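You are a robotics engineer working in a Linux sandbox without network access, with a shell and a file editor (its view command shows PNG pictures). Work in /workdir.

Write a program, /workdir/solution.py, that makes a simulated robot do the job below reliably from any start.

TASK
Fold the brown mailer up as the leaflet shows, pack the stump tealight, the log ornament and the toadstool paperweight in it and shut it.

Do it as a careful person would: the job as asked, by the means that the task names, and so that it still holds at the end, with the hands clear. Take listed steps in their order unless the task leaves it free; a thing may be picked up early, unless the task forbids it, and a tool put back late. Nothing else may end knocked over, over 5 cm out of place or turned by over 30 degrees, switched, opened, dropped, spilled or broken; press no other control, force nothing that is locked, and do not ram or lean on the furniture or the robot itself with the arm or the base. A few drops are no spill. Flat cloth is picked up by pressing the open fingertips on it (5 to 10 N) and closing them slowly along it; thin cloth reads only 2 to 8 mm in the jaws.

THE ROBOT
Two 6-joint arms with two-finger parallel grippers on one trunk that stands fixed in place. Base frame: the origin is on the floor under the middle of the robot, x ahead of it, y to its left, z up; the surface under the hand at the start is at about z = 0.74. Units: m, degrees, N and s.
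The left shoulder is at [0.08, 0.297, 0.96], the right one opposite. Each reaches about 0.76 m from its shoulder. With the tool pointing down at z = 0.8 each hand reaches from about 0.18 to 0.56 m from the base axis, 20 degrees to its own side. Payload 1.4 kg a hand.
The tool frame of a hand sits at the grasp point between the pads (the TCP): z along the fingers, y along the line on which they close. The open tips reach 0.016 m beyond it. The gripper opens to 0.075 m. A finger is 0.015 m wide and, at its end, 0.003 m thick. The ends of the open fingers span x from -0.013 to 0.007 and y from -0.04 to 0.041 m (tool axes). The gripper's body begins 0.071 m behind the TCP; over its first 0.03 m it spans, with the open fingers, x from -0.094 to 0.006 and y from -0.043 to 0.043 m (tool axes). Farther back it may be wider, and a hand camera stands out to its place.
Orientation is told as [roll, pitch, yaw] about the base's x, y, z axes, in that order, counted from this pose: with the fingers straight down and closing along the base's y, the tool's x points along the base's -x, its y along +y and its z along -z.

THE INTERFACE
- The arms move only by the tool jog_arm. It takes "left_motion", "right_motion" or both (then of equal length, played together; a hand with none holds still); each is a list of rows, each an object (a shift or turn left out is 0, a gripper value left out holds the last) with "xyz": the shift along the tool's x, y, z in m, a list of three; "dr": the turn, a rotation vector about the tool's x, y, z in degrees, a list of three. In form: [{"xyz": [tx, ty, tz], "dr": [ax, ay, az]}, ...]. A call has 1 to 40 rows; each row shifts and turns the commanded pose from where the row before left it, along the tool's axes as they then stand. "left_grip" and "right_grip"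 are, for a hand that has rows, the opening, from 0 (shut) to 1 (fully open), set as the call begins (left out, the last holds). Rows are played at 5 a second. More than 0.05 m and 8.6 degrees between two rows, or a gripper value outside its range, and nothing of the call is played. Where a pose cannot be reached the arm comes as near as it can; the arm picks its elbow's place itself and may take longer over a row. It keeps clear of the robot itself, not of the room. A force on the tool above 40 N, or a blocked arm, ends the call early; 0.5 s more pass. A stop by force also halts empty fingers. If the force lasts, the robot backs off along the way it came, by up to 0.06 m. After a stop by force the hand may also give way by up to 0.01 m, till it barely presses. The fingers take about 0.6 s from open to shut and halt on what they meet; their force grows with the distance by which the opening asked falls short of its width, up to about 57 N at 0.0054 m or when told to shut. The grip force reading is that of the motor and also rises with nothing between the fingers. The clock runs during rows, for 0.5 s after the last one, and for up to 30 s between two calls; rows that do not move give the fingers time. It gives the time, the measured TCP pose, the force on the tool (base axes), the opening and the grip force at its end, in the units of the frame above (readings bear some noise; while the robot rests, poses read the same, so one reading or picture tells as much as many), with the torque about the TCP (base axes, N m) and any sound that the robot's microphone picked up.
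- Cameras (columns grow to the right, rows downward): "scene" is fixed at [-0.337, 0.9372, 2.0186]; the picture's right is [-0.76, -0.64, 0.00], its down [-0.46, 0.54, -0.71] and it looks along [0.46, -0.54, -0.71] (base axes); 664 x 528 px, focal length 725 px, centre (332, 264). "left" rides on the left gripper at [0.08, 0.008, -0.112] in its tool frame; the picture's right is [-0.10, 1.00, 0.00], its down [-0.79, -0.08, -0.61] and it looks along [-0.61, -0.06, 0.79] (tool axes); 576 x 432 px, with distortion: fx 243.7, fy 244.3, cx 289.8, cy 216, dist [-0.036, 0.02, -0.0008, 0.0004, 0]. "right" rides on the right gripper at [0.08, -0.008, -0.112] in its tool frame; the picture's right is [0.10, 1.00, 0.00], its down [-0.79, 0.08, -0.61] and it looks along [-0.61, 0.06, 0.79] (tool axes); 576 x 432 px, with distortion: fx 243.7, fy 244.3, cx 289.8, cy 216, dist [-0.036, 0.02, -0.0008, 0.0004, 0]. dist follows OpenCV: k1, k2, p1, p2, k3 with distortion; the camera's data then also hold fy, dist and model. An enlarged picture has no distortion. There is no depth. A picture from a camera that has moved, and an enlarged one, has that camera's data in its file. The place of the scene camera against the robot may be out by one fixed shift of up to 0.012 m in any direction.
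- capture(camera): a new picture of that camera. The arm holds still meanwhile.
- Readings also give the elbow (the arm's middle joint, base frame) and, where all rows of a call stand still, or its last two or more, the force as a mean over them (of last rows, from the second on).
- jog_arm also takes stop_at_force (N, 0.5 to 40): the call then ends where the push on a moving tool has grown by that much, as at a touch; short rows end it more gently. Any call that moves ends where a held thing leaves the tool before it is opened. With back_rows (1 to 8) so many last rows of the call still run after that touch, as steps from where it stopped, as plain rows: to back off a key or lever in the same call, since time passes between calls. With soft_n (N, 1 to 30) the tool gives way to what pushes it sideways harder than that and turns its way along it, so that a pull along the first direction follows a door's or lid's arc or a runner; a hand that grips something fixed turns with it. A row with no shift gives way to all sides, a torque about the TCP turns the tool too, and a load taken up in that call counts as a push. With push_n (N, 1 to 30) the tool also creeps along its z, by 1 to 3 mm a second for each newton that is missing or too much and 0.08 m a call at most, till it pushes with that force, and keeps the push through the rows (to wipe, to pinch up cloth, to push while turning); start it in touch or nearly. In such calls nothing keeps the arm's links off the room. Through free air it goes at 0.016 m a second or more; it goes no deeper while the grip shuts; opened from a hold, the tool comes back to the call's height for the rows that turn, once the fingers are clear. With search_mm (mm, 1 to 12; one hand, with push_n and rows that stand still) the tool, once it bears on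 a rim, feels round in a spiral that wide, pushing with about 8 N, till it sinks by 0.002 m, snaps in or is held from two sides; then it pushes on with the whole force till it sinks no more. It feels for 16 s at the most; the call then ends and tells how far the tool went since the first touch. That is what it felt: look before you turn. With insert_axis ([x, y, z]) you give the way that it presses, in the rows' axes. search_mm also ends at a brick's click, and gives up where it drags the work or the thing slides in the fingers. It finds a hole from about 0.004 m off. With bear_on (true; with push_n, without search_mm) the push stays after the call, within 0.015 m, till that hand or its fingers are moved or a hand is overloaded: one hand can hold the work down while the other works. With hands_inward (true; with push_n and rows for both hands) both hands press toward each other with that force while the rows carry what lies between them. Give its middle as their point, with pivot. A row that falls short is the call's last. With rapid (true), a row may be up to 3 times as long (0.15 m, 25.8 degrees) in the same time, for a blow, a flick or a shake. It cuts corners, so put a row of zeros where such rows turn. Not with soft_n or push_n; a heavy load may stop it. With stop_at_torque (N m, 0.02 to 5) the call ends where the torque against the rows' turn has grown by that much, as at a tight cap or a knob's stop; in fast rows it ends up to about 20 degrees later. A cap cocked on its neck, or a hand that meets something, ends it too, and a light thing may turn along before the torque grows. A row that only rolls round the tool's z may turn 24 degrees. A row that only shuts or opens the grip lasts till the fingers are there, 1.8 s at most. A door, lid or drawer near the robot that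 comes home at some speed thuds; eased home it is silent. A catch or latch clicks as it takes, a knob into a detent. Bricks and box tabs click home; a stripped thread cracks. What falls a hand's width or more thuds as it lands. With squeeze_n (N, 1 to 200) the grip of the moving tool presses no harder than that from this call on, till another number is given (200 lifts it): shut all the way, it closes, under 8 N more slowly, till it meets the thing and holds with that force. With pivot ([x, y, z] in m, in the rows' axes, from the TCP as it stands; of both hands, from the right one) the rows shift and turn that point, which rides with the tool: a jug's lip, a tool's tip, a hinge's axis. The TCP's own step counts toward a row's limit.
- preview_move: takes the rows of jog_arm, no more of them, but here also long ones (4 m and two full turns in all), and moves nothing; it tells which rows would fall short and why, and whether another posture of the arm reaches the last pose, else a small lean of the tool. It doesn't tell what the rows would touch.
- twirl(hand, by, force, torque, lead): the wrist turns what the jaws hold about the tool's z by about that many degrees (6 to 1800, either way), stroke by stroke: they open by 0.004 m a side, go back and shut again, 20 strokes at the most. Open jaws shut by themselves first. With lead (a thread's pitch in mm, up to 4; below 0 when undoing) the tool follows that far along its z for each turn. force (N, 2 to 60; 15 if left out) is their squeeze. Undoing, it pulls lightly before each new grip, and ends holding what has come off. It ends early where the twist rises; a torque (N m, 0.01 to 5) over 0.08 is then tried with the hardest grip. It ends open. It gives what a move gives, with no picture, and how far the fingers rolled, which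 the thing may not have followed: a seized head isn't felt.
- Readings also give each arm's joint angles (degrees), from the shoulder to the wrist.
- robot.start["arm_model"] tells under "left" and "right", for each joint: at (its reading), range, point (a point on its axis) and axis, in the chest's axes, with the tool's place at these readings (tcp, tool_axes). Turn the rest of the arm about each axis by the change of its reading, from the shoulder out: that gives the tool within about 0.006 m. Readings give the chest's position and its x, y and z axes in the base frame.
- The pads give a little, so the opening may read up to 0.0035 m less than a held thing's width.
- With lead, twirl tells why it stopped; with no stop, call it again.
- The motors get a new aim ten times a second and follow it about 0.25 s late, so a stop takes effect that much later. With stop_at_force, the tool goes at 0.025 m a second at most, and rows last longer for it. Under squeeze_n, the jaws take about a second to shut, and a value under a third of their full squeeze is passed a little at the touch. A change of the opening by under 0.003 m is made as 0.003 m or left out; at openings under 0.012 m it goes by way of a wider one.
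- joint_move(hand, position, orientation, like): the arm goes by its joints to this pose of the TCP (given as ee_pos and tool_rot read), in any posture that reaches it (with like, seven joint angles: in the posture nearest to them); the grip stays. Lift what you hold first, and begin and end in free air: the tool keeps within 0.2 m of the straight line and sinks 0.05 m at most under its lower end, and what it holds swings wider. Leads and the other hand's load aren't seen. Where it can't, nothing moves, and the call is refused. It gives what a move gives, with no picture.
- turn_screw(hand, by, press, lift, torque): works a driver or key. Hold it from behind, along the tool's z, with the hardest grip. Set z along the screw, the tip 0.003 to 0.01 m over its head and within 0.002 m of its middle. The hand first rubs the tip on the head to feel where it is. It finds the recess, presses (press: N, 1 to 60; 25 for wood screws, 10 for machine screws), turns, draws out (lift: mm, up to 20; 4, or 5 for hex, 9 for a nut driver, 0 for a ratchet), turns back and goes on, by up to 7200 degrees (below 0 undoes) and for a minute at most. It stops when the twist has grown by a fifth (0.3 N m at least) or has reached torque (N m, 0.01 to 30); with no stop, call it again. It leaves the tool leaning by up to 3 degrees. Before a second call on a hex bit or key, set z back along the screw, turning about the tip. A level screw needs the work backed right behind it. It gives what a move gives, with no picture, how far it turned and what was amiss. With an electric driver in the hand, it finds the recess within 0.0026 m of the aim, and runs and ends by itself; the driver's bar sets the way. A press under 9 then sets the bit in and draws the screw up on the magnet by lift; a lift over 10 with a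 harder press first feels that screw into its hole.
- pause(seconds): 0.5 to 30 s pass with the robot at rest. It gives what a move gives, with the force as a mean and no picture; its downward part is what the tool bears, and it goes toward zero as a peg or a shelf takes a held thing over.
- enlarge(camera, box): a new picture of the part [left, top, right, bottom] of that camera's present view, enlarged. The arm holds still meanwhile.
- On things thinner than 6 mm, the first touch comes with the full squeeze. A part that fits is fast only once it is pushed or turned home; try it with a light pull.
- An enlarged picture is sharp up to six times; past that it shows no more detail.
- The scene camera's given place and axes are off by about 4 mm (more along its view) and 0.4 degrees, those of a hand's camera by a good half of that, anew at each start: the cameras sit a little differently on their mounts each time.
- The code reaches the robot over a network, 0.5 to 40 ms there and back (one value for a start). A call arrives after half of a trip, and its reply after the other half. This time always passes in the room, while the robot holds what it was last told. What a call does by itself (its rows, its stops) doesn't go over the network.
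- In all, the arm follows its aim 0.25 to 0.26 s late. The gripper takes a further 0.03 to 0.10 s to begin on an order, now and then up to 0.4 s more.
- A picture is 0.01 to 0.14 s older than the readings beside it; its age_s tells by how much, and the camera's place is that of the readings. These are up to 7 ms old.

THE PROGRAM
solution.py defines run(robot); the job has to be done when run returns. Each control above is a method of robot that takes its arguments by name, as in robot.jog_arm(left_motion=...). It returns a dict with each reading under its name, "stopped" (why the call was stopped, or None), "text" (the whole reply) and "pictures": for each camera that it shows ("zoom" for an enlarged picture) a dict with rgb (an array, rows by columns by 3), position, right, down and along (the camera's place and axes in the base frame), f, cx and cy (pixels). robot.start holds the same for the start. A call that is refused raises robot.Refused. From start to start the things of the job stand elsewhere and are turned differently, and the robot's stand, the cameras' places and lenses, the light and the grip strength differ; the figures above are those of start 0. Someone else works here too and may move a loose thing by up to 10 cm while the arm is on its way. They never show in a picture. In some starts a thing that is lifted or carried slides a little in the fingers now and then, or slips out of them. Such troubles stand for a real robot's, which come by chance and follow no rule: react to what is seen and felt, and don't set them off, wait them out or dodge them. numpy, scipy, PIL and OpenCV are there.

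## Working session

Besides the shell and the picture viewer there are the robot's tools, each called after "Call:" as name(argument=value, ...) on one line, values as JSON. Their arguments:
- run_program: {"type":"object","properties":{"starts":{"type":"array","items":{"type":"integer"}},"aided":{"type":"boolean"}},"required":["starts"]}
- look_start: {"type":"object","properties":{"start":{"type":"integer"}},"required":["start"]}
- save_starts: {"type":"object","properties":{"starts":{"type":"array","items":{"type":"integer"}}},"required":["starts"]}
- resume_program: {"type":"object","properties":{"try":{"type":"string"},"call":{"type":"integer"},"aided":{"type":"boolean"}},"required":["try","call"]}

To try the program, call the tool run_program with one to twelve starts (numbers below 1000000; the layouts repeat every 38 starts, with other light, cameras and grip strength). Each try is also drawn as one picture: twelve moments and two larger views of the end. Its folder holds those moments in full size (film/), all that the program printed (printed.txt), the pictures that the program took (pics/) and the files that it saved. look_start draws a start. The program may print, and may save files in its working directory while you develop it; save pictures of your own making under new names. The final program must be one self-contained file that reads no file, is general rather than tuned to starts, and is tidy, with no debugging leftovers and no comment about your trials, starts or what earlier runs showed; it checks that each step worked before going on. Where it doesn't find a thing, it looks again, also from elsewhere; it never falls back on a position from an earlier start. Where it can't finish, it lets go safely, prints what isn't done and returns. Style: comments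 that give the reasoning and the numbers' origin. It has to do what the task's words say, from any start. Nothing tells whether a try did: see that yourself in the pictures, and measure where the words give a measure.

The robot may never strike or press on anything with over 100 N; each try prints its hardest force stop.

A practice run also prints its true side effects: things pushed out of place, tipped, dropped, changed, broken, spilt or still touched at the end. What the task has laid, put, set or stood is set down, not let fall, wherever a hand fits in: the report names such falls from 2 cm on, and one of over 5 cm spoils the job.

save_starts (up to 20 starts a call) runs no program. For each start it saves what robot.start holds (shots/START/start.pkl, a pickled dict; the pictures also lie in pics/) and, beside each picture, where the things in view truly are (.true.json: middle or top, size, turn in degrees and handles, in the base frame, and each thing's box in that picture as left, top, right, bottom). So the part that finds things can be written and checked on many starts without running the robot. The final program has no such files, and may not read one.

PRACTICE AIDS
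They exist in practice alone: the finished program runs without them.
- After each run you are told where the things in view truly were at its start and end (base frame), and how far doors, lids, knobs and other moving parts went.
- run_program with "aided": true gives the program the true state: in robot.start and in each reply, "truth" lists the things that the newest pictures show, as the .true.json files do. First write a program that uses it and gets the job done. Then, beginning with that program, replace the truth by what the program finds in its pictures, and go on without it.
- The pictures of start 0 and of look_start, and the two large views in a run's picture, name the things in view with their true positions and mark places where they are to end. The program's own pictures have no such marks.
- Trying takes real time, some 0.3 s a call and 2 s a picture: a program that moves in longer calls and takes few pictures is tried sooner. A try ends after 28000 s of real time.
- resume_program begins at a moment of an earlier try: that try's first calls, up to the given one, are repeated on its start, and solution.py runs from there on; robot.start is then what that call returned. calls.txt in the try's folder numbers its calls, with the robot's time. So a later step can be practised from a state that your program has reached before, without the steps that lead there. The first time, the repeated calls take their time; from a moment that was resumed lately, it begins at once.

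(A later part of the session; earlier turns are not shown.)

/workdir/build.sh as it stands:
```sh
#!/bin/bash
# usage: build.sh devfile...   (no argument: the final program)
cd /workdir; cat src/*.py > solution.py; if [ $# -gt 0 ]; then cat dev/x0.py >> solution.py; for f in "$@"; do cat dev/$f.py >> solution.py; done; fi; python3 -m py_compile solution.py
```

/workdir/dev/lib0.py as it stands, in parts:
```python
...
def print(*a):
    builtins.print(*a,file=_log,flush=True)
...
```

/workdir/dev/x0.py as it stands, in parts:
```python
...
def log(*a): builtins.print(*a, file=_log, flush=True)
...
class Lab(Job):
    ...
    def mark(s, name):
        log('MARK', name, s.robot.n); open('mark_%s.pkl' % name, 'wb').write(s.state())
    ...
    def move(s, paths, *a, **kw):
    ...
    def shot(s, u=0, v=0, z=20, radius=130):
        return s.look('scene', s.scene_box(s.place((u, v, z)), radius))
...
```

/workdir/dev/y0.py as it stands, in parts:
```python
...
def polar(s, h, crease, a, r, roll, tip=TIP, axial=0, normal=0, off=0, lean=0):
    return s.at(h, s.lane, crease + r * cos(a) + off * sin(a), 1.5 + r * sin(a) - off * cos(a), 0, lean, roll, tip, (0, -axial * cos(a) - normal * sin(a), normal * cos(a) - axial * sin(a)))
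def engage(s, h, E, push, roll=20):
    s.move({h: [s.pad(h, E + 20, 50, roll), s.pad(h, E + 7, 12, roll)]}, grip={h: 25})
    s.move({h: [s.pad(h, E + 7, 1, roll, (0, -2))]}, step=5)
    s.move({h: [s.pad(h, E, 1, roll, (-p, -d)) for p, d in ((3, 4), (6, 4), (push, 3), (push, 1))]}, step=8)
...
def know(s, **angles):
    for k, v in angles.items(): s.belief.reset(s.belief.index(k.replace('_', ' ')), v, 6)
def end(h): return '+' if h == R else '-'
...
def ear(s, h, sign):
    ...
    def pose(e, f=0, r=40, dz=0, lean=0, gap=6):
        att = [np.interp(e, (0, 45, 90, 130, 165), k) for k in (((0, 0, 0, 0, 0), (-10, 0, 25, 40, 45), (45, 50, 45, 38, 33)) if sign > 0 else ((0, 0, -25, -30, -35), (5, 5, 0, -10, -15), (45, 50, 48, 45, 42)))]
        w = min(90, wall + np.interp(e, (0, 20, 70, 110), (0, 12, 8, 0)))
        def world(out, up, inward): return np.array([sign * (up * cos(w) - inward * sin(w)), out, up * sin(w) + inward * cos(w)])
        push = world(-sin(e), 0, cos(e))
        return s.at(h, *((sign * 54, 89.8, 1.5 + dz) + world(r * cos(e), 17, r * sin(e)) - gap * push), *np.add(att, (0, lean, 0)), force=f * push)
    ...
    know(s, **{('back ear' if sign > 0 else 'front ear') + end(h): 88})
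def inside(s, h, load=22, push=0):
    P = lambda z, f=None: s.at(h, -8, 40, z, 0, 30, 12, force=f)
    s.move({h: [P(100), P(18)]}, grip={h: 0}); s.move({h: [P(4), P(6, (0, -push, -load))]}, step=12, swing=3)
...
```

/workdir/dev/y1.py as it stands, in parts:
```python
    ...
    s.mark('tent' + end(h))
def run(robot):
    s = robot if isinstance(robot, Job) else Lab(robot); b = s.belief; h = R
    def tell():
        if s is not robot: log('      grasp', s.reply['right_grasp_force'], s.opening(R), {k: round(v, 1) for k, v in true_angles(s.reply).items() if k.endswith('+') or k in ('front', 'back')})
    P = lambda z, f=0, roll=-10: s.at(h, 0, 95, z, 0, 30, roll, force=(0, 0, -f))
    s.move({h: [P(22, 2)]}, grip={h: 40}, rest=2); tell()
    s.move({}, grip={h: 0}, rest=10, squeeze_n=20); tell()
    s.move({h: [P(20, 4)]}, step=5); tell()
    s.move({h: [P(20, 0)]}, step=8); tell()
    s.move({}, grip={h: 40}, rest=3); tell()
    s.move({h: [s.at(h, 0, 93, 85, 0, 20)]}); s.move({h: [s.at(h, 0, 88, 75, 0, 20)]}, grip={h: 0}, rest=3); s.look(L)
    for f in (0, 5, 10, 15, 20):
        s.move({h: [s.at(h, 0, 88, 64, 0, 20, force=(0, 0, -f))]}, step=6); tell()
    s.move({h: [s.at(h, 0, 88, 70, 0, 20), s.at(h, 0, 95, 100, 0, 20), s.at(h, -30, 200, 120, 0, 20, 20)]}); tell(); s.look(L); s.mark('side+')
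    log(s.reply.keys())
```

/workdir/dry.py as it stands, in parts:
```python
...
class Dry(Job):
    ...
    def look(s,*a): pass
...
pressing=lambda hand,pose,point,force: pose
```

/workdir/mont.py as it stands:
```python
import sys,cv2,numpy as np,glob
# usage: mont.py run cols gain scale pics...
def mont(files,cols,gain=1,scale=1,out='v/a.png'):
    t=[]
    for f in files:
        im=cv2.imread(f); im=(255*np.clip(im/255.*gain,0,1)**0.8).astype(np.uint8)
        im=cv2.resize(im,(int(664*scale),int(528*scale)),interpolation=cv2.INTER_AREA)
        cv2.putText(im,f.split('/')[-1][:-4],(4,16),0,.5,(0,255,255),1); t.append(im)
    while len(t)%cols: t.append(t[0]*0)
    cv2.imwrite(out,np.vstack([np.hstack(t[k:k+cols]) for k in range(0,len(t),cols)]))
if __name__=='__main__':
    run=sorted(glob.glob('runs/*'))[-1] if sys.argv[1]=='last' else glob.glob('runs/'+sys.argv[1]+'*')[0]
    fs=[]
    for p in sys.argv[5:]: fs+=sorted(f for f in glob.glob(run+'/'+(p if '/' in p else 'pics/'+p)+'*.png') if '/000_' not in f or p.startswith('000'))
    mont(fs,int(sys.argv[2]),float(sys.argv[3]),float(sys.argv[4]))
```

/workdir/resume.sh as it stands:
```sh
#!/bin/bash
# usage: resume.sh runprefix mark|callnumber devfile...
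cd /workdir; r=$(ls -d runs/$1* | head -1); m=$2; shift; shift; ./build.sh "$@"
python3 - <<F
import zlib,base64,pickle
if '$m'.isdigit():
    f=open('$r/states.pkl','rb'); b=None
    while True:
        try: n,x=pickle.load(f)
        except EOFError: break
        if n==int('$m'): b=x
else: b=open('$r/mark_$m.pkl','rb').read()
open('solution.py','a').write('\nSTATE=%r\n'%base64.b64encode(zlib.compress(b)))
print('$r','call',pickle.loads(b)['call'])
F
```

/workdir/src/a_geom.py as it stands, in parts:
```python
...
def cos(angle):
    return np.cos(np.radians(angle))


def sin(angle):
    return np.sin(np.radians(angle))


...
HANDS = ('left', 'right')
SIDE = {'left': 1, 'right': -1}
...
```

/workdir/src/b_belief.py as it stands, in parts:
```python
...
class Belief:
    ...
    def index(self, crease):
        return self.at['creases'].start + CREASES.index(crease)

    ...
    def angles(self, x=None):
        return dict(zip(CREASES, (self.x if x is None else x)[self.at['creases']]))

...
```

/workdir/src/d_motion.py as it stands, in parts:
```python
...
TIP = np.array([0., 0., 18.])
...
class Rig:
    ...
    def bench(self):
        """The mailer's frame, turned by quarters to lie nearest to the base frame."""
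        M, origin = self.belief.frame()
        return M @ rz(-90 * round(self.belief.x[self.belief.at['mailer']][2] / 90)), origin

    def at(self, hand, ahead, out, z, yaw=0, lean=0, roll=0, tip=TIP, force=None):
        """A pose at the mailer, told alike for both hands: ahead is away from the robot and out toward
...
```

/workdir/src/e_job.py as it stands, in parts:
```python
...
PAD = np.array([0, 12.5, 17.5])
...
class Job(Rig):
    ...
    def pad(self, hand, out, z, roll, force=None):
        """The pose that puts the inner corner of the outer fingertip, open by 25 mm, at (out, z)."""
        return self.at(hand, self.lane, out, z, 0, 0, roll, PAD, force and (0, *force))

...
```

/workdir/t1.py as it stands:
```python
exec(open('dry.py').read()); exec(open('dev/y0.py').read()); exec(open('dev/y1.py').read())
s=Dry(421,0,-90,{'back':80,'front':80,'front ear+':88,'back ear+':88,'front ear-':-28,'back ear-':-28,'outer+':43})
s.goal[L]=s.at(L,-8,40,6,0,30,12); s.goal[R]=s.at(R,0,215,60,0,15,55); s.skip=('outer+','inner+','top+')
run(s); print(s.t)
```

Call:
resume_program(try="036_start22", call=147, aided=true)

```text
start 22: the program ran to its end; ended at 260 s after 15 calls; force stops 0; side effects: mailer front is still touched; picture: runs/037_start22/film.png
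truly, at the start (base frame, m): brown mailer middle [0.407, 0.004, 0.741], turned -101.0 degrees; stump tealight middle [0.324, 0.222, 0.75], turned 47.0 degrees; brown mailer inside top [0.411, 0.003, 0.743], turned -101.0 degrees; log ornament middle [0.447, 0.277, 0.75], turned -112.0 degrees; toadstool paperweight middle [0.598, -0.297, 0.75], turned -25.0 degrees; brown mailer left front ear middle [0.348, 0.131, 0.741], turned to -0.0 degrees (shut 90.0, open 0.0); brown mailer right front ear middle [0.304, -0.092, 0.741], turned to -0.0 degrees (shut 90.0, open 0.0); brown mailer front wall middle [0.325, 0.02, 0.741], turned to 0.0 degrees (shut 90.0, open 0.0); brown mailer left outer wall middle [0.43, 0.125, 0.741], turned to -0.0 degrees (shut 90.0, open 0.0); brown mailer left wall top middle [0.437, 0.157, 0.741], turned to 0.0 degrees (shut 90.0, open 0.0); brown mailer left inner wall middle [0.443, 0.189, 0.741], turned to 0.0 degrees (shut 90.0, open 0.0); brown mailer right outer wall middle [0.383, -0.117, 0.741], turned to -0.0 degrees (shut 90.0, open 0.0); brown mailer right wall top middle [0.377, -0.149, 0.741], turned to 0.0 degrees (shut 90.0, open 0.0); brown mailer right inner wall middle [0.371, -0.181, 0.741], turned to 0.0 degrees (shut 90.0, open 0.0); brown mailer left back ear middle [0.509, 0.1, 0.741], turned to 0.0 degrees (shut 90.0, open 0.0); brown mailer right back ear middle [0.466, -0.123, 0.741], turned to 0.0 degrees (shut 90.0, open 0.0)
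truly, at the end (base frame, m): brown mailer middle [0.413, -0.004, 0.742], turned -90.0 degrees; stump tealight middle [0.33, 0.395, 0.75], turned 48.0 degrees; brown mailer inside top [0.417, -0.004, 0.743], turned -90.0 degrees; toadstool paperweight middle [0.598, -0.297, 0.75], turned -25.0 degrees; brown mailer front wall middle [0.359, -0.004, 0.771], turned to 89.6 degrees (shut 90.0, open 0.0); brown mailer left front ear middle [0.348, 0.107, 0.769], turned to -28.8 degrees (shut 90.0, open 0.0); brown mailer left outer wall middle [0.414, 0.119, 0.742], turned to 0.3 degrees (shut 90.0, open 0.0); brown mailer left wall top middle [0.414, 0.152, 0.742], turned to 0.1 degrees (shut 90.0, open 0.0); brown mailer back wall middle [0.47, -0.004, 0.771], turned to 84.7 degrees (shut 90.0, open 0.0); brown mailer left back ear middle [0.481, 0.107, 0.769], turned to -26.0 degrees (shut 90.0, open 0.0); brown mailer right wall top middle [0.413, -0.094, 0.802], turned to 69.7 degrees (shut 90.0, open 0.0); brown mailer right lid wing middle [0.475, -0.108, 0.853], turned to 1.4 degrees (shut 90.0, open 0.0); brown mailer left lid wing middle [0.477, 0.099, 0.853], turned to 0.1 degrees (shut 90.0, open 0.0); brown mailer lid middle [0.476, -0.004, 0.853], turned to 1.2 degrees (shut 90.0, open 0.0); brown mailer left inner wall middle [0.414, 0.184, 0.742], turned to -0.0 degrees (shut 90.0, open 0.0); brown mailer right inner wall middle [0.413, -0.09, 0.774], turned to 108.6 degrees (shut 90.0, open 0.0)
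truly, parts that move: brown mailer left front ear turns from 90 (shut) to 0 (open) degrees: -0 at the start, -28.9 to -0 on the way, -28.8 at the end; brown mailer right front ear turns from 90 (shut) to 0 (open) degrees: -0 at the start, -0 to 92.7 on the way, 89.5 at the end; brown mailer front wall turns from 90 (shut) to 0 (open) degrees: 0 at the start, 0 to 90.9 on the way, 89.6 at the end; brown mailer left outer wall turns from 90 (shut) to 0 (open) degrees: -0 at the start, -0 to 0.3 on the way, 0.3 at the end; brown mailer left wall top turns from 90 (shut) to 0 (open) degrees: 0 at the start, 0 to 0.1 on the way, 0.1 at the end; brown mailer left inner wall turns from 90 (shut) to 0 (open) degrees: 0 at the start, 0 to 0 on the way, -0 at the end; brown mailer right outer wall turns from 90 (shut) to 0 (open) degrees: -0 at the start, -0 to 90.5 on the way, 89.8 at the end; brown mailer right wall top turns from 90 (shut) to 0 (open) degrees: 0 at the start, 0 to 93.1 on the way, 69.7 at the end
```

```bash
cd /workdir && W=330 ./L 037 . | sed 's/fe-:-[0-9]* //; s/be-:-[0-9]* //' | grep -v grasp; grep -i -c click runs/037*/log.txt
```

```text
== /workdir/runs/037_start22
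246s run:149 | inner+:104 outer+:90 top+:70 fe+:93 be+:92 front:90 back:85 (413,-4,-90,0)
247s run:150 R (-12,100,8)>(5,92,26) F(2,-1,-6) w12 | inner+:110 outer+:90 top+:70 fe+:90 be+:90 front:90 back:85 (413,-4,-90,0)
248s run:151 R (0,95,20)>(6,92,27) F(0,-1,-3) w12 | inner+:110 outer+:90 top+:70 fe+:90 be+:90 front:90 back:85 (413,-4,-90,0)
249s run:152 | inner+:109 outer+:90 top+:70 fe+:90 be+:90 front:90 back:85 (413,-4,-90,0)
250s run:153 R (0,93,85)>(2,93,84) F(1,-2,1) w40 | top+:70 front:90 inner+:109 outer+:90 fe+:90 be+:90 back:85 (413,-4,-90,0)
252s run:154 R (0,88,75)>(4,89,78) F(1,-1,0) w22 | top+:70 front:90 inner+:109 outer+:90 fe+:90 be+:90 back:85 (413,-4,-90,0)
253s run:156 R (0,88,64)>(3,87,69) F(-2,1,0) w0 | top+:70 inner+:109 outer+:90 front:90 fe+:90 be+:90 back:85 (413,-4,-90,0)
254s run:157 R (-13,95,49)>(2,89,66) F(2,-1,-5) w0 | top+:70 inner+:109 outer+:90 front:90 fe+:90 be+:90 back:85 (413,-4,-90,0)
255s run:158 R (-25,102,36)>(2,89,65) F(1,-1,-10) w0 | top+:70 inner+:109 outer+:90 front:90 fe+:90 be+:90 back:85 (413,-4,-90,0)
257s run:159 R (-39,110,23)>(1,89,64) F(0,0,-16) w0 | top+:70 inner+:108 outer+:90 front:90 fe+:90 be+:90 back:85 (413,-4,-90,0)
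258s run:160 R (-53,118,11)>(1,89,64) F(0,-1,-22) w0 | top+:70 inner+:108 outer+:90 front:90 fe+:90 be+:90 back:85 (413,-4,-90,0)
260s run:161 R (-30,200,120)>(-26,200,125) F(-2,1,-1) w0 | front:90 back:85 top+:70 fe+:90 inner+:109 (413,-4,-90,0)
MARK side+ 162
0
```

```bash
cd /workdir && python3 - <<'E'
t=open('/workdir/dev/y1.py').read()
t=t[:t.index("    P = lambda z, f=0, roll=-10")]+'''    P = lambda z, f=0, roll=-10, out=95: s.at(h, 0, out, z, 0, 30, roll, force=(0, 0, -f))
    s.move({h: [P(26, 2)]}, grip={h: 40}, rest=2); tell()
    s.move({}, grip={h: 0}, rest=10, squeeze_n=12); tell()
    s.move({h: [P(20, 4)]}, step=5); tell()
    s.move({}, grip={h: 0}, rest=3, squeeze_n=6); tell()
    s.move({h: [P(16, 8)]}, step=5); tell()
    s.move({h: [P(12, 12)]}, step=5); tell(); s.look(L, [200, 150, 420, 315])
    s.move({h: [P(14, 0)]}, step=8); tell()
    s.move({}, grip={h: 40}, rest=3); tell()
    s.move({h: [s.at(h, 0, 93, 85, 0, 20), s.at(h, -30, 200, 120, 0, 20, 20)]}); tell(); s.look(L, [200, 150, 420, 315]); s.mark('side+')
    log(s.reply.keys())
'''
open('/workdir/dev/y1.py','w').write(t)
E
./resume.sh 036_start22 tent+ y0 y1
```

```text
runs/036_start22 call 147
```

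Call:
resume_program(try="036_start22", call=147, aided=true)

```text
start 22: the program ran to its end; ended at 257 s after 11 calls; force stops 0; side effects: mailer front is still touched; picture: runs/038_start22/film.png
truly, at the start (base frame, m): brown mailer middle [0.407, 0.004, 0.741], turned -101.0 degrees; stump tealight middle [0.324, 0.222, 0.75], turned 47.0 degrees; brown mailer inside top [0.411, 0.003, 0.743], turned -101.0 degrees; log ornament middle [0.447, 0.277, 0.75], turned -112.0 degrees; toadstool paperweight middle [0.598, -0.297, 0.75], turned -25.0 degrees; brown mailer left front ear middle [0.348, 0.131, 0.741], turned to -0.0 degrees (shut 90.0, open 0.0); brown mailer right front ear middle [0.304, -0.092, 0.741], turned to -0.0 degrees (shut 90.0, open 0.0); brown mailer front wall middle [0.325, 0.02, 0.741], turned to 0.0 degrees (shut 90.0, open 0.0); brown mailer left outer wall middle [0.43, 0.125, 0.741], turned to -0.0 degrees (shut 90.0, open 0.0); brown mailer left wall top middle [0.437, 0.157, 0.741], turned to 0.0 degrees (shut 90.0, open 0.0); brown mailer left inner wall middle [0.443, 0.189, 0.741], turned to 0.0 degrees (shut 90.0, open 0.0); brown mailer right outer wall middle [0.383, -0.117, 0.741], turned to -0.0 degrees (shut 90.0, open 0.0); brown mailer right wall top middle [0.377, -0.149, 0.741], turned to 0.0 degrees (shut 90.0, open 0.0); brown mailer right inner wall middle [0.371, -0.181, 0.741], turned to 0.0 degrees (shut 90.0, open 0.0); brown mailer left back ear middle [0.509, 0.1, 0.741], turned to 0.0 degrees (shut 90.0, open 0.0); brown mailer right back ear middle [0.466, -0.123, 0.741], turned to 0.0 degrees (shut 90.0, open 0.0)
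truly, at the end (base frame, m): brown mailer middle [0.413, -0.004, 0.742], turned -90.0 degrees; stump tealight middle [0.33, 0.395, 0.75], turned 48.0 degrees; brown mailer inside top [0.417, -0.004, 0.743], turned -90.0 degrees; toadstool paperweight middle [0.598, -0.297, 0.75], turned -25.0 degrees; brown mailer front wall middle [0.359, -0.004, 0.771], turned to 89.6 degrees (shut 90.0, open 0.0); brown mailer left front ear middle [0.348, 0.107, 0.769], turned to -28.8 degrees (shut 90.0, open 0.0); brown mailer left outer wall middle [0.414, 0.119, 0.742], turned to 0.3 degrees (shut 90.0, open 0.0); brown mailer right wall top middle [0.412, -0.133, 0.791], turned to 52.0 degrees (shut 90.0, open 0.0); brown mailer left wall top middle [0.414, 0.152, 0.742], turned to 0.1 degrees (shut 90.0, open 0.0); brown mailer right inner wall middle [0.412, -0.108, 0.81], turned to 43.0 degrees (shut 90.0, open 0.0); brown mailer back wall middle [0.47, -0.005, 0.771], turned to 83.7 degrees (shut 90.0, open 0.0); brown mailer left back ear middle [0.481, 0.107, 0.768], turned to -26.0 degrees (shut 90.0, open 0.0); brown mailer right lid wing middle [0.477, -0.108, 0.853], turned to 1.5 degrees (shut 90.0, open 0.0); brown mailer right front ear middle [0.382, -0.094, 0.77], turned to 88.7 degrees (shut 90.0, open 0.0); brown mailer right outer wall middle [0.412, -0.116, 0.765], turned to 51.3 degrees (shut 90.0, open 0.0); brown mailer left lid wing middle [0.479, 0.099, 0.853], turned to 0.1 degrees (shut 90.0, open 0.0)
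truly, parts that move: brown mailer left front ear turns from 90 (shut) to 0 (open) degrees: -0 at the start, -28.8 to -0 on the way, -28.8 at the end; brown mailer right front ear turns from 90 (shut) to 0 (open) degrees: -0 at the start, -0 to 94.6 on the way, 88.7 at the end; brown mailer front wall turns from 90 (shut) to 0 (open) degrees: 0 at the start, 0 to 89.7 on the way, 89.6 at the end; brown mailer left outer wall turns from 90 (shut) to 0 (open) degrees: -0 at the start, -0 to 0.3 on the way, 0.3 at the end; brown mailer left wall top turns from 90 (shut) to 0 (open) degrees: 0 at the start, 0 to 0.1 on the way, 0.1 at the end; brown mailer left inner wall turns from 90 (shut) to 0 (open) degrees: 0 at the start, 0 to 0 on the way, 0 at the end; brown mailer right outer wall turns from 90 (shut) to 0 (open) degrees: -0 at the start, -0 to 90.5 on the way, 51.3 at the end; brown mailer right wall top turns from 90 (shut) to 0 (open) degrees: 0 at the start, 0 to 92.6 on the way, 52 at the end
```

```bash
cd /workdir && W=430 ./L 038 . | sed "s/fe-:-[0-9]* //; s/be-:-[0-9]* //; s/|.*//; s/'[a-z]* ear+': [0-9.]*,*//g; s/'wing+': [0-9.]*,*//"; grep -i click runs/038*/log.txt; python3 mont.py 038 2 1.6 1 '*' | tail -1
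```

```text
== /workdir/runs/038_start22
      grasp 0.2 39.5 {'inner+': 59.7, 'outer+': 89.8, 'top+': 92.6,   'front': 89.7,  'back': 84.4}
246s run:149 
      grasp 9.3 24.8 {'inner+': 70.6, 'outer+': 90.5, 'top+': 90.6,   'front': 89.7,  'back': 85.0}
247s run:150 R (-12,100,8)>(5,88,29) F(1,1,-8) w25 
      grasp 8.9 24.8 {'inner+': 71.3, 'outer+': 90.5, 'top+': 90.1,   'front': 89.6,  'back': 85.0}
248s run:151 
      grasp 8.5 24.8 {'inner+': 71.4, 'outer+': 90.5, 'top+': 90.0,   'front': 89.6,  'back': 85.0}
249s run:152 R (-24,106,-7)>(5,88,28) F(3,-1,-15) w25 
      grasp 9.1 24.8 {'inner+': 71.6, 'outer+': 90.5, 'top+': 89.8,   'front': 89.6,  'back': 85.0}
251s run:153 R (-36,111,-22)>(6,88,23) F(3,-1,-17) w26 
      grasp 8.9 25.5 {'inner+': 75.1, 'outer+': 90.5, 'top+': 87.3,   'front': 89.5,  'back': 84.9}
253s run:155 R (0,95,14)>(7,87,25) F(2,-2,-5) w26 
      grasp 8.2 25.5 {'inner+': 76.0, 'outer+': 90.5, 'top+': 86.7,   'front': 89.6,  'back': 84.9}
255s run:156 
      grasp 0.6 40.300000000000004 {'inner+': 69.5, 'outer+': 88.3, 'top+': 85.2,   'front': 89.6,  'back': 84.8}
257s run:157 R (-30,200,120)>(-28,200,120) F(-1,1,0) w40 
      grasp 0.1 40.300000000000004 {'front': 89.6, 'top+': 52.0, 'inner+': 43.0, 'back': 83.7,   'outer+': 51.3}
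MARK side+ 158
dict_keys(['stopped', 'text', 'time', 'left_ee_pos', 'left_tool_rot', 'left_contact_force', 'left_moment', 'left_width', 'left_grasp_force', 'left_joint angles', 'left_elbow', 'right_ee_pos', 'right_tool_rot', 'right_contact_force', 'right_moment', 'right_width', 'right_grasp_force', 'right_joint angles', 'right_elbow', "right joints allow a turn about the tool's z of", 'chest position', 'chest axes', 'truth', 'pictures'])
```

```bash
cd /workdir && python3 - <<'E'
t=open('/workdir/dev/y1.py').read()
t=t[:t.index("    P = lambda z, f=0, roll=-10")]+'''    P = lambda z, f=0, roll=-10, out=95: s.at(h, 0, out, z, 0, 30, roll, force=(0, 0, -f))
    s.move({h: [P(18, 2)]}, grip={h: 40}, rest=2); tell()
    s.move({}, grip={h: 0}, rest=10, squeeze_n=20); tell()
    s.move({h: [P(20, 0, -10, 98)]}, step=5); tell()
    s.move({}, grip={h: 40}, rest=3); tell()
    K = np.array([0, -20, 17.5])
    Q = lambda z, o, d: s.at(h, 0, 85, z, 0, 30, -10, K, (0, o, -d))
    for z, o, d in ((16, 0, 0), (16, 4, 0), (15, 7, 2), (14, 10, 4), (12, 13, 6), (10, 16, 9), (16, 0, 0)):
        s.move({h: [Q(z, o, d)]}, step=8); tell()
    s.look(L, [200, 150, 420, 315])
    s.move({h: [s.at(h, 0, 93, 20, 0, 30), s.at(h, 0, 93, 85, 0, 20), s.at(h, -30, 200, 120, 0, 20, 20)]}); tell(); s.look(L, [200, 150, 420, 315]); s.mark('side+')
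'''
open('/workdir/dev/y1.py','w').write(t)
E
cat > LL <<'E'
#!/bin/bash
W=430 /workdir/L $1 . | sed "s/fe-:-[0-9]* //; s/be-:-[0-9]* //; s/|.*(/(/; s/'[a-z]* ear+': [0-9.]*,*//g; s/'wing+': [0-9.]*,*//"
E
chmod +x LL; ./resume.sh 036_start22 tent+ y0 y1
```

```text
runs/036_start22 call 147
```

Call:
resume_program(try="036_start22", call=147, aided=true)

```text
start 22: the program ran to its end; ended at 262 s after 14 calls; force stops 0; side effects: mailer front is still touched; picture: runs/039_start22/film.png
truly, at the start (base frame, m): brown mailer middle [0.407, 0.004, 0.741], turned -101.0 degrees; stump tealight middle [0.324, 0.222, 0.75], turned 47.0 degrees; brown mailer inside top [0.411, 0.003, 0.743], turned -101.0 degrees; log ornament middle [0.447, 0.277, 0.75], turned -112.0 degrees; toadstool paperweight middle [0.598, -0.297, 0.75], turned -25.0 degrees; brown mailer left front ear middle [0.348, 0.131, 0.741], turned to -0.0 degrees (shut 90.0, open 0.0); brown mailer right front ear middle [0.304, -0.092, 0.741], turned to -0.0 degrees (shut 90.0, open 0.0); brown mailer front wall middle [0.325, 0.02, 0.741], turned to 0.0 degrees (shut 90.0, open 0.0); brown mailer left outer wall middle [0.43, 0.125, 0.741], turned to -0.0 degrees (shut 90.0, open 0.0); brown mailer left wall top middle [0.437, 0.157, 0.741], turned to 0.0 degrees (shut 90.0, open 0.0); brown mailer left inner wall middle [0.443, 0.189, 0.741], turned to 0.0 degrees (shut 90.0, open 0.0); brown mailer right outer wall middle [0.383, -0.117, 0.741], turned to -0.0 degrees (shut 90.0, open 0.0); brown mailer right wall top middle [0.377, -0.149, 0.741], turned to 0.0 degrees (shut 90.0, open 0.0); brown mailer right inner wall middle [0.371, -0.181, 0.741],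 turned to 0.0 degrees (shut 90.0, open 0.0); brown mailer left back ear middle [0.509, 0.1, 0.741], turned to 0.0 degrees (shut 90.0, open 0.0); brown mailer right back ear middle [0.466, -0.123, 0.741], turned to 0.0 degrees (shut 90.0, open 0.0)
truly, at the end (base frame, m): brown mailer middle [0.411, -0.012, 0.742], turned -92.0 degrees; stump tealight middle [0.33, 0.395, 0.75], turned 48.0 degrees; brown mailer inside top [0.415, -0.012, 0.743], turned -92.0 degrees; toadstool paperweight middle [0.598, -0.297, 0.75], turned -25.0 degrees; brown mailer front wall middle [0.357, -0.01, 0.771], turned to 89.0 degrees (shut 90.0, open 0.0); brown mailer left front ear middle [0.349, 0.101, 0.769], turned to -28.8 degrees (shut 90.0, open 0.0); brown mailer left outer wall middle [0.416, 0.111, 0.742], turned to 0.3 degrees (shut 90.0, open 0.0); brown mailer left wall top middle [0.417, 0.144, 0.742], turned to 0.1 degrees (shut 90.0, open 0.0); brown mailer back wall middle [0.468, -0.014, 0.771], turned to 84.3 degrees (shut 90.0, open 0.0); brown mailer right wall top middle [0.408, -0.102, 0.801], turned to 78.3 degrees (shut 90.0, open 0.0); brown mailer right lid wing middle [0.471, -0.118, 0.853], turned to 1.4 degrees (shut 90.0, open 0.0); brown mailer left back ear middle [0.482, 0.097, 0.769], turned to -26.0 degrees (shut 90.0, open 0.0); brown mailer right front ear middle [0.377, -0.101, 0.77], turned to 89.5 degrees (shut 90.0, open 0.0); brown mailer left lid wing middle [0.479, 0.089, 0.853], turned to 0.1 degrees (shut 90.0, open 0.0); brown mailer right outer wall middle [0.408, -0.105, 0.771], turned to 89.6 degrees (shut 90.0, open 0.0); brown mailer lid middle [0.475, -0.014, 0.853], turned to 1.0 degrees (shut 90.0, open 0.0)
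truly, parts that move: brown mailer left front ear turns from 90 (shut) to 0 (open) degrees: -0 at the start, -28.8 to -0 on the way, -28.8 at the end; brown mailer right front ear turns from 90 (shut) to 0 (open) degrees: -0 at the start, -0 to 91 on the way, 89.5 at the end; brown mailer front wall turns from 90 (shut) to 0 (open) degrees: 0 at the start, 0 to 89.7 on the way, 89 at the end; brown mailer left outer wall turns from 90 (shut) to 0 (open) degrees: -0 at the start, -0 to 0.3 on the way, 0.3 at the end; brown mailer left wall top turns from 90 (shut) to 0 (open) degrees: 0 at the start, 0 to 0.1 on the way, 0.1 at the end; brown mailer left inner wall turns from 90 (shut) to 0 (open) degrees: 0 at the start, 0 to 0 on the way, 0 at the end; brown mailer right outer wall turns from 90 (shut) to 0 (open) degrees: -0 at the start, -0 to 90.5 on the way, 89.6 at the end; brown mailer right wall top turns from 90 (shut) to 0 (open) degrees: 0 at the start, 0 to 92.7 on the way, 78.3 at the end
```

```bash
cd /workdir && ./LL 039; grep -i click runs/039*/log.txt; python3 mont.py 039 2 1.6 1 '*' | tail -1
```

```text
== /workdir/runs/039_start22
      grasp 0.2 39.5 {'inner+': 64.0, 'outer+': 89.9,  'top+': 92.7,  'front': 89.7, 'back': 84.5, }
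246s run:149 (413,-4,-90,0)
      grasp 9.7 14.3 {'inner+': 109.8, 'outer+': 90.5,  'top+': 68.5,  'front': 89.6,  'back': 84.4}
247s run:150 R (0,98,20)>(6,92,23) F(-1,1,0) w12 (413,-4,-90,0)
      grasp 16.6 12.3 {'inner+': 110.6, 'outer+': 90.4,  'top+': 69.4,  'front': 89.7,  'back': 84.5}
248s run:151 (413,-4,-90,0)
      grasp 0.1 40.300000000000004 {'outer+': 89.8, 'inner+': 108.9,  'top+': 69.5,  'front': 89.6,  'back': 84.4}
249s run:152 R (0,105,19)>(2,104,19) F(0,1,0) w40 (413,-4,-90,0)
      grasp 0.1 40.300000000000004 {'outer+': 89.8, 'inner+': 108.9,  'top+': 69.5,  'front': 89.6,  'back': 84.4}
250s run:153 R (-7,130,15)>(2,107,20) F(0,5,0) w41 (413,-4,-90,0)
      grasp 1.7 40.599999999999994 {'outer+': 89.9, 'inner+': 108.9,  'top+': 69.4,  'front': 89.6,  'back': 84.4}
252s run:154 R (-18,151,7)>(2,109,19) F(1,6,-2) w41 (413,-4,-90,0)
      grasp 2.3 40.599999999999994 {'outer+': 89.9, 'inner+': 109.0,  'top+': 69.4,  'front': 89.6,  'back': 84.4}
253s run:155 R (-31,172,0)>(1,111,17) F(2,7,-5) w41 (413,-4,-90,0)
      grasp 3.2 40.9 {'outer+': 89.9, 'inner+': 109.2,  'top+': 69.4,  'front': 89.5,  'back': 84.4}
254s run:156 R (-44,193,-6)>(-2,121,9) F(3,8,-5) w41 (412,-11,-92,0)
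      grasp 3.8 40.9 {'outer+': 89.7, 'inner+': 101.1,  'top+': 79.2,  'front': 89.0,  'back': 84.4}
255s run:157 R (-60,215,-11)>(-3,122,9) F(1,11,-10) w41 (412,-11,-92,0)
      grasp 5.0 40.9 {'outer+': 89.7, 'inner+': 101.0,  'top+': 79.3,  'front': 88.9,  'back': 84.4}
259s run:158 R (0,105,19)>(2,107,18) F(0,0,0) w40 (411,-12,-92,0)
      grasp 0.1 40.300000000000004 {'outer+': 89.6, 'inner+': 100.9,  'top+': 78.3,  'front': 89.1,  'back': 84.3}
261s run:160 R (-30,200,120)>(-26,200,122) F(-3,1,-1) w40 (411,-12,-92,0)
      grasp 0.0 40.300000000000004 {'front': 89.0, 'back': 84.3,  'top+': 78.3,  'outer+': 89.6}
MARK side+ 161
```

View /workdir/v/a.png

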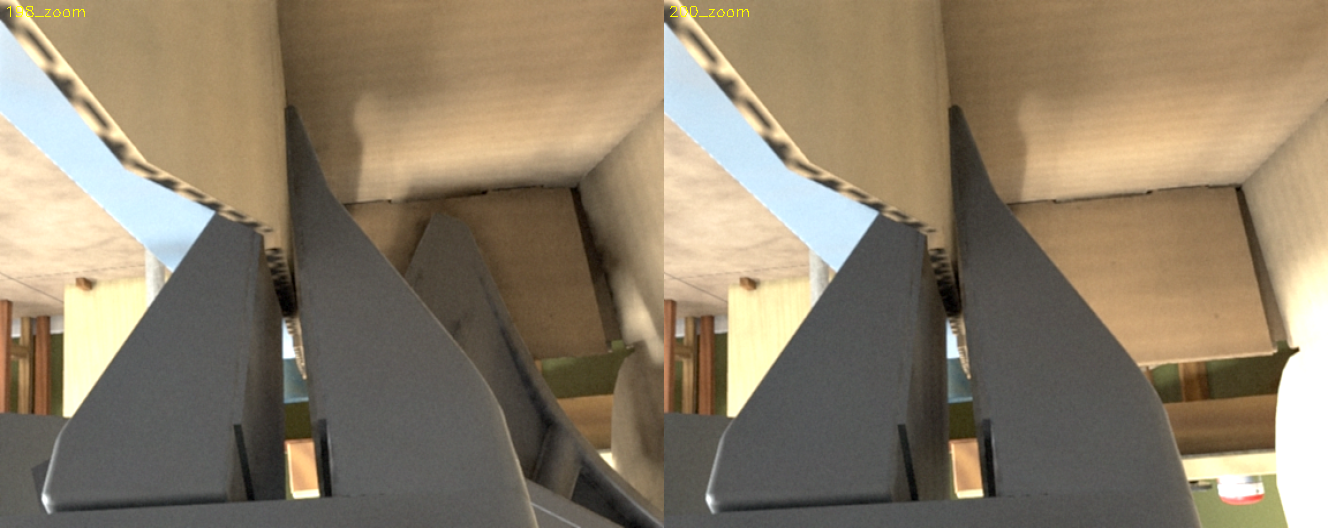

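```bash
cd /workdir && python3 - <<'E'
t=open('/workdir/dev/y1.py').read()
t=t[:t.index("    P = lambda z, f=0, roll=-10")]+'''    s.move({h: [s.at(h, -3, 97, 85, 0, 20)]}, grip={h: 0}, rest=2)
    for f in (0, 5, 10, 15, 22):
        s.move({h: [s.at(h, -3, 96, 64, 0, 20, force=(0, 0, -f))]}, step=8); tell()
    s.move({h: [s.at(h, 0, 96, 70, 0, 20), s.at(h, 0, 95, 100, 0, 20), s.at(h, -30, 200, 120, 0, 20, 20)]}); tell(); s.look(L, [260, 170, 400, 275]); s.mark('side+')
    log(s.reply['text'])
'''
open('/workdir/dev/y1.py','w').write(t)
E
./resume.sh 039_start22 side+ y0 y1
```

```text
runs/039_start22 call 161
```

Call:
resume_program(try="039_start22", call=161, aided=true)

```text
start 22: the program ran to its end; ended at 271 s after 8 calls; force stops 0; side effects: mailer front is still touched; picture: runs/040_start22/film.png
truly, at the start (base frame, m): brown mailer middle [0.407, 0.004, 0.741], turned -101.0 degrees; stump tealight middle [0.324, 0.222, 0.75], turned 47.0 degrees; brown mailer inside top [0.411, 0.003, 0.743], turned -101.0 degrees; log ornament middle [0.447, 0.277, 0.75], turned -112.0 degrees; toadstool paperweight middle [0.598, -0.297, 0.75], turned -25.0 degrees; brown mailer left front ear middle [0.348, 0.131, 0.741], turned to -0.0 degrees (shut 90.0, open 0.0); brown mailer right front ear middle [0.304, -0.092, 0.741], turned to -0.0 degrees (shut 90.0, open 0.0); brown mailer front wall middle [0.325, 0.02, 0.741], turned to 0.0 degrees (shut 90.0, open 0.0); brown mailer left outer wall middle [0.43, 0.125, 0.741], turned to -0.0 degrees (shut 90.0, open 0.0); brown mailer left wall top middle [0.437, 0.157, 0.741], turned to 0.0 degrees (shut 90.0, open 0.0); brown mailer left inner wall middle [0.443, 0.189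, 0.741], turned to 0.0 degrees (shut 90.0, open 0.0); brown mailer right outer wall middle [0.383, -0.117, 0.741], turned to -0.0 degrees (shut 90.0, open 0.0); brown mailer right wall top middle [0.377, -0.149, 0.741], turned to 0.0 degrees (shut 90.0, open 0.0); brown mailer right inner wall middle [0.371, -0.181, 0.741], turned to 0.0 degrees (shut 90.0, open 0.0); brown mailer left back ear middle [0.509, 0.1, 0.741], turned to 0.0 degrees (shut 90.0, open 0.0); brown mailer right back ear middle [0.466, -0.123, 0.741], turned to 0.0 degrees (shut 90.0, open 0.0)
truly, at the end (base frame, m): brown mailer middle [0.411, -0.012, 0.742], turned -92.0 degrees; stump tealight middle [0.33, 0.395, 0.75], turned 48.0 degrees; brown mailer inside top [0.415, -0.012, 0.743], turned -92.0 degrees; toadstool paperweight middle [0.598, -0.297, 0.75], turned -25.0 degrees; brown mailer front wall middle [0.357, -0.01, 0.771], turned to 89.1 degrees (shut 90.0, open 0.0); brown mailer left front ear middle [0.349, 0.101, 0.769], turned to -28.8 degrees (shut 90.0, open 0.0); brown mailer left outer wall middle [0.416, 0.111, 0.742], turned to 0.3 degrees (shut 90.0, open 0.0); brown mailer left wall top middle [0.417, 0.144, 0.742], turned to 0.1 degrees (shut 90.0, open 0.0); brown mailer back wall middle [0.467, -0.014, 0.771], turned to 87.7 degrees (shut 90.0, open 0.0); brown mailer right lid wing middle [0.467, -0.117, 0.854], turned to 1.4 degrees (shut 90.0, open 0.0); brown mailer left back ear middle [0.481, 0.097, 0.769], turned to -25.9 degrees (shut 90.0, open 0.0); brown mailer right wall top middle [0.408, -0.102, 0.801], turned to 90.5 degrees (shut 90.0, open 0.0); brown mailer left lid wing middle [0.475, 0.09, 0.853], turned to 0.1 degrees (shut 90.0, open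 0.0); brown mailer lid middle [0.471, -0.014, 0.853], turned to -1.5 degrees (shut 90.0, open 0.0); brown mailer right front ear middle [0.378, -0.101, 0.77], turned to 89.5 degrees (shut 90.0, open 0.0); brown mailer left inner wall middle [0.418, 0.176, 0.742], turned to -0.0 degrees (shut 90.0, open 0.0)
truly, parts that move: brown mailer left front ear turns from 90 (shut) to 0 (open) degrees: -0 at the start, -28.8 to -0 on the way, -28.8 at the end; brown mailer right front ear turns from 90 (shut) to 0 (open) degrees: -0 at the start, -0 to 91 on the way, 89.5 at the end; brown mailer front wall turns from 90 (shut) to 0 (open) degrees: 0 at the start, 0 to 89.7 on the way, 89.1 at the end; brown mailer left outer wall turns from 90 (shut) to 0 (open) degrees: -0 at the start, -0 to 0.3 on the way, 0.3 at the end; brown mailer left wall top turns from 90 (shut) to 0 (open) degrees: 0 at the start, 0 to 0.1 on the way, 0.1 at the end; brown mailer left inner wall turns from 90 (shut) to 0 (open) degrees: 0 at the start, 0 to 0 on the way, -0 at the end; brown mailer right outer wall turns from 90 (shut) to 0 (open) degrees: -0 at the start, -0 to 90.5 on the way, 90.4 at the end; brown mailer right wall top turns from 90 (shut) to 0 (open) degrees: 0 at the start, 0 to 92.7 on the way, 90.5 at the end
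```

```bash
cd /workdir && ./LL 040 | head -20; grep -i click runs/040*/log.txt; python3 mont.py 040 2 1.6 1 '*' | tail -1
```

```text
== /workdir/runs/040_start22
264s run:163 R (-3,96,64)>(2,95,70) F(0,-1,-1) w0 (411,-12,-92,0)
      grasp 26.6 0.0 {'top+': 78.3, 'inner+': 100.9, 'outer+': 89.6, 'front': 89.0,    'back': 84.3}
   #164 jog_arm 3 heard: click, click
266s run:164 R (-16,103,50)>(-2,97,65) F(-1,1,-4) w0 (411,-12,-92,0)
      grasp 26.9 0.0 {'top+': 80.4, 'inner+': 98.8, 'outer+': 89.6, 'front': 89.0,    'back': 86.0}
267s run:165 R (-29,110,36)>(-1,98,64) F(-1,1,-11) w0 (411,-12,-92,0)
      grasp 27.1 0.0 {'top+': 80.4, 'inner+': 98.8, 'outer+': 89.6, 'front': 89.0,    'back': 86.8}
268s run:166 R (-42,117,24)>(-2,96,63) F(0,0,-15) w0 (411,-12,-92,0)
      grasp 27.0 0.0 {'top+': 84.9, 'inner+': 95.5, 'outer+': 90.4, 'front': 89.0,    'back': 87.0}
269s run:167 R (-61,128,8)>(-4,97,61) F(0,1,-20) w0 (411,-12,-92,0)
      grasp 26.7 0.0 {'top+': 91.7, 'inner+': 88.7, 'outer+': 90.4, 'front': 88.9,    'back': 87.1}
271s run:168 R (-30,200,120)>(-25,201,122) F(1,-1,0) w0 (411,-12,-92,0)
      grasp 27.0 0.0 {'front': 89.1, 'back': 87.7,  'top+': 90.5, }
MARK side+ 169
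time: 271.3
left_ee_pos: [0.3621, 0.0604, 0.7669]
left_tool_rot: [-3.2, -29.2, -88.8]
left_contact_force: [-0.4, 0.7, 18.5]
left_moment: [0.14, -0.1, -0.18]
   #164 jog_arm 3 heard: click, click
```

```bash
cd /workdir
python3 - <<'E'
t=open('/workdir/dev/y0.py').read()
t=t[:t.index("def inside(")]+'''def planar(s, h):
    p, R = s.pose(h); return p, np.degrees(np.arctan2(R[1, 1], R[0, 1]))
def clamp(s, h, load=18):
    b = s.belief; a = -54 - 40 * cos(b.angles()['front'])
    P = lambda z, a=-54, out=45: s.at(h, a, out, z, 90, 35, 0)
    s.move({h: [s.at(h, a, 150, 125, 70, 25, 0), P(95, a, 60)]}, grip={h: 40}); s.move({h: [P(27, a), P(27)]}, step=25)
    s.move({}, grip={h: 0}, rest=5, squeeze_n=45); know(s, front=90)
    s.grip_pose = s.goal[h]; s.holder = h
    brace(s, 0, load)
def brace(s, push, load=18):
    h = s.holder; W, _ = s.bench()
    s.move({h: [pressing(h, s.grip_pose, TIP, W @ (0, -SIDE[h] * push, -load))]}, step=15, swing=4)
def unclamp(s):
    h = s.holder; brace(s, 0, 0)
    s.move({}, grip={h: 30}, rest=2); know(s, front=85)
    s.move({h: [s.at(h, -54, 60, 95, 90, 35, 0), s.at(h, -50, 170, 140, 70, 20, 0)]})
def ears(s, h):
    ear(s, h, -1); ear(s, h, 1)
def on_flap(s, h, o, t, roll, tip=TIP, f=0, gap=3, r=40):
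    d = lambda a: np.array([cos(a), sin(a)]); psi = o + t
    out, z = (93.3, 1.5) + 59 * d(o) + 6.7 * d(o + .6 * t) + r * d(psi) - gap * d(psi + 90)
    return s.at(h, 0, out, z, 0, min(30, o / 2.5), roll, tip, (0, *(f * d(psi + 90))))
def raise_side(s, h):
    s.lane = 0
    s.move({h: [s.at(h, 0, 225, 110, 0, 0, 20)]})
    engage(s, h, 216.5, 9)
    s.move({h: [polar(s, h, 154, a, 61, 20, PAD, 9, min(2.2, a / 6)) for a in (2, 8, 20, 35)] + [s.pad(h, 192, 43, 20, (-5, -1)), s.pad(h, 172, 42, 20, (-3, 0))]}, step=20)
    s.move({h: [s.pad(h, 195, 42, 20), s.pad(h, 225, 55, 20), s.pad(h, 250, 85, 30)]}, step=20)
    s.move({h: [s.at(h, 0, 245, 20, 0, 0, 50), s.at(h, 0, 200, 10, 0, 0, 50)]}, grip={h: 0}, step=20)
    s.move({h: [on_flap(s, h, o, t, 50, f=1.2) for o, t in ((0, 25), (15, 35), (30, 38), (45, 38), (60, 38), (75, 38), (92, 38))]}, step=20)
    s.move({h: [on_flap(s, h, o, 25, 50) for o in (80, 60, 45, 35)] + [s.at(h, 0, 220, 70, 0, 15, 55), s.at(h, -20, 225, 140, 0, 15, 30)]}, step=25)
    know(s, **{'outer' + end(h): 44, 'top' + end(h): 15, 'inner' + end(h): 12})
def upright(s, h):
    P = lambda a, out: s.at(h, a, out, 120, 0, 20, 45)
    s.move({h: [P(20, 190), P(100, 175), P(100, 108)]}, grip={h: 0})
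    s.move({h: [P(46, 108)]}, step=15)
    s.move({h: [P(85, 108), P(85, 175), P(20, 190)]}, step=25); know(s, back=84)
def roll_side(s, h, o0=44, t0=30):
    K = np.array([0, -29, 17.5])
    s.move({h: [s.at(h, 0, 235, 110, 0, 15, 55), on_flap(s, h, o0, t0, 58, K, 0, 30)]}, grip={h: 58})
    s.move({h: [on_flap(s, h, o, t, roll, K, f) for o, t, roll, f in ((o0, t0, 58, 0), (70, t0 + 8, 52, 1), (90, 45, 45, 2), (90, 58, 35, 2.5), (90, 72, 25, 2.5), (90, 90, 10, 3), (90, 110, 0, 3), (90, 130, 0, 3), (90, 145, 0, 3))]}, step=12)
    P = lambda z, o=0, d=0: s.at(h, 0, 95, z, 0, 30, -10, force=(0, o, -d))
    s.move({h: [P(16, 0, 2)]}, grip={h: 40}, rest=1)
    s.move({}, grip={h: 0}, rest=10, squeeze_n=17)
    brace(s, 3, 22)
    s.move({h: [P(18, 4, 4), P(16, 9, 10)]}, step=12); s.move({h: [P(14, 11, 16)]}, step=12)
    s.move({h: [P(18)]}, step=20); brace(s, 0, 18)
    s.move({}, grip={h: 35}, rest=2)
    s.move({h: [s.at(h, 0, 91, 85, 0, 20)]}); s.move({}, grip={h: 0}, rest=2)
    s.move({h: [s.at(h, 0, 89, 64, 0, 20)]}, step=10); s.move({h: [s.at(h, 0, 89, 64, 0, 20, force=(0, 0, -20))]}, step=12)
    s.move({h: [s.at(h, 0, 89, 68, 0, 20), s.at(h, -10, 95, 100, 0, 20), s.at(h, -40, 190, 140, 30, 20, 10)]}, step=25)
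    know(s, **{k + end(h): 90 for k in ('outer', 'top', 'inner', 'front ear', 'back ear')}, back=87)
'''
t=t.replace("(-10, 0, 25, 40, 45)","(5, 5, 25, 40, 45)")
open('/workdir/dev/y0.py','w').write(t)
open('/workdir/dev/y1.py','w').write('''def run(robot):
    s = robot if isinstance(robot, Job) else Lab(robot); b = s.belief
    know(s, **{k + e: -28 for k in ('front ear', 'back ear') for e in '+-'})
    clamp(s, L); ears(s, R); s.move({R: [s.at(R, -40, 170, 140, 50, 15, 10)]}); unclamp(s)
    clamp(s, R); ears(s, L); s.mark('ears'); raise_side(s, L); unclamp(s)
    clamp(s, L); raise_side(s, R); s.mark('raised'); s.shot(0, 0, 40, 170); upright(s, R); roll_side(s, R); s.mark('side+'); unclamp(s)
    clamp(s, R); roll_side(s, L); unclamp(s); s.shot(0, 0, 40, 170); s.mark('sides')
''')
open('/workdir/t1.py','w').write('''exec(open('dry.py').read()); exec(open('dev/y0.py').read()); exec(open('dev/y1.py').read())
s=Dry(421,0,-90,{'back':80,'front':84})
for h in HANDS: s.goal[h]=s.at(h,-40,200,150,50,10,0)
s.skip=('inner','top','front ear','back ear')
run(s); print(s.t)
''')
E
python3 t1.py
```

```text
ear:82 x 181 (r0 cam)
ear:84 card -0 (r4 root-/front)
ear:82 x 181 (l0 cam)
ear:84 card -0 (l4 root+/front)
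roll_side:127 arms 41 (6 root+/root+)
roll_side:135 card 8 (r0 root+/tuck)
roll_side:136 card 6 (r0 root+/tuck)
roll_side:136 card 6 (r0 root+/tuck)
roll_side:137 card 6 (r0 root+/tuck)
roll_side:127 arms 41 (6 root-/root-)
roll_side:135 card -2 (l0 root-/tuck)
roll_side:136 card -2 (l0 root-/tuck)
roll_side:136 card -2 (l0 root-/tuck)
roll_side:137 card -2 (l0 root-/tuck)
182.59999999999974
```

```bash
cd /workdir && python3 - <<'E'
t=open('/workdir/dev/y0.py').read()
t=t.replace("s.move({h: [s.at(h, 0, 91, 85, 0, 20)]})","s.move({h: [s.at(h, -4, 91, 85, 0, 30)]})").replace("s.at(h, 0, 89, 64, 0, 20)]}, step=10)","s.at(h, -4, 89, 64, 0, 30)]}, step=10)").replace("s.at(h, 0, 89, 64, 0, 20, force","s.at(h, -4, 89, 64, 0, 30, force").replace("s.at(h, 0, 89, 68, 0, 20), s.at(h, -10, 95, 100, 0, 20)","s.at(h, -4, 89, 68, 0, 30), s.at(h, -15, 95, 100, 0, 30)")
open('/workdir/dev/y0.py','w').write(t)
E
python3 t1.py | grep -v ear; ./resume.sh 031_start22 p2 y0 y1
```

```text
roll_side:127 arms 41 (6 root+/root+)
roll_side:127 arms 41 (6 root-/root-)
182.59999999999974
runs/031_start22 call 107
```

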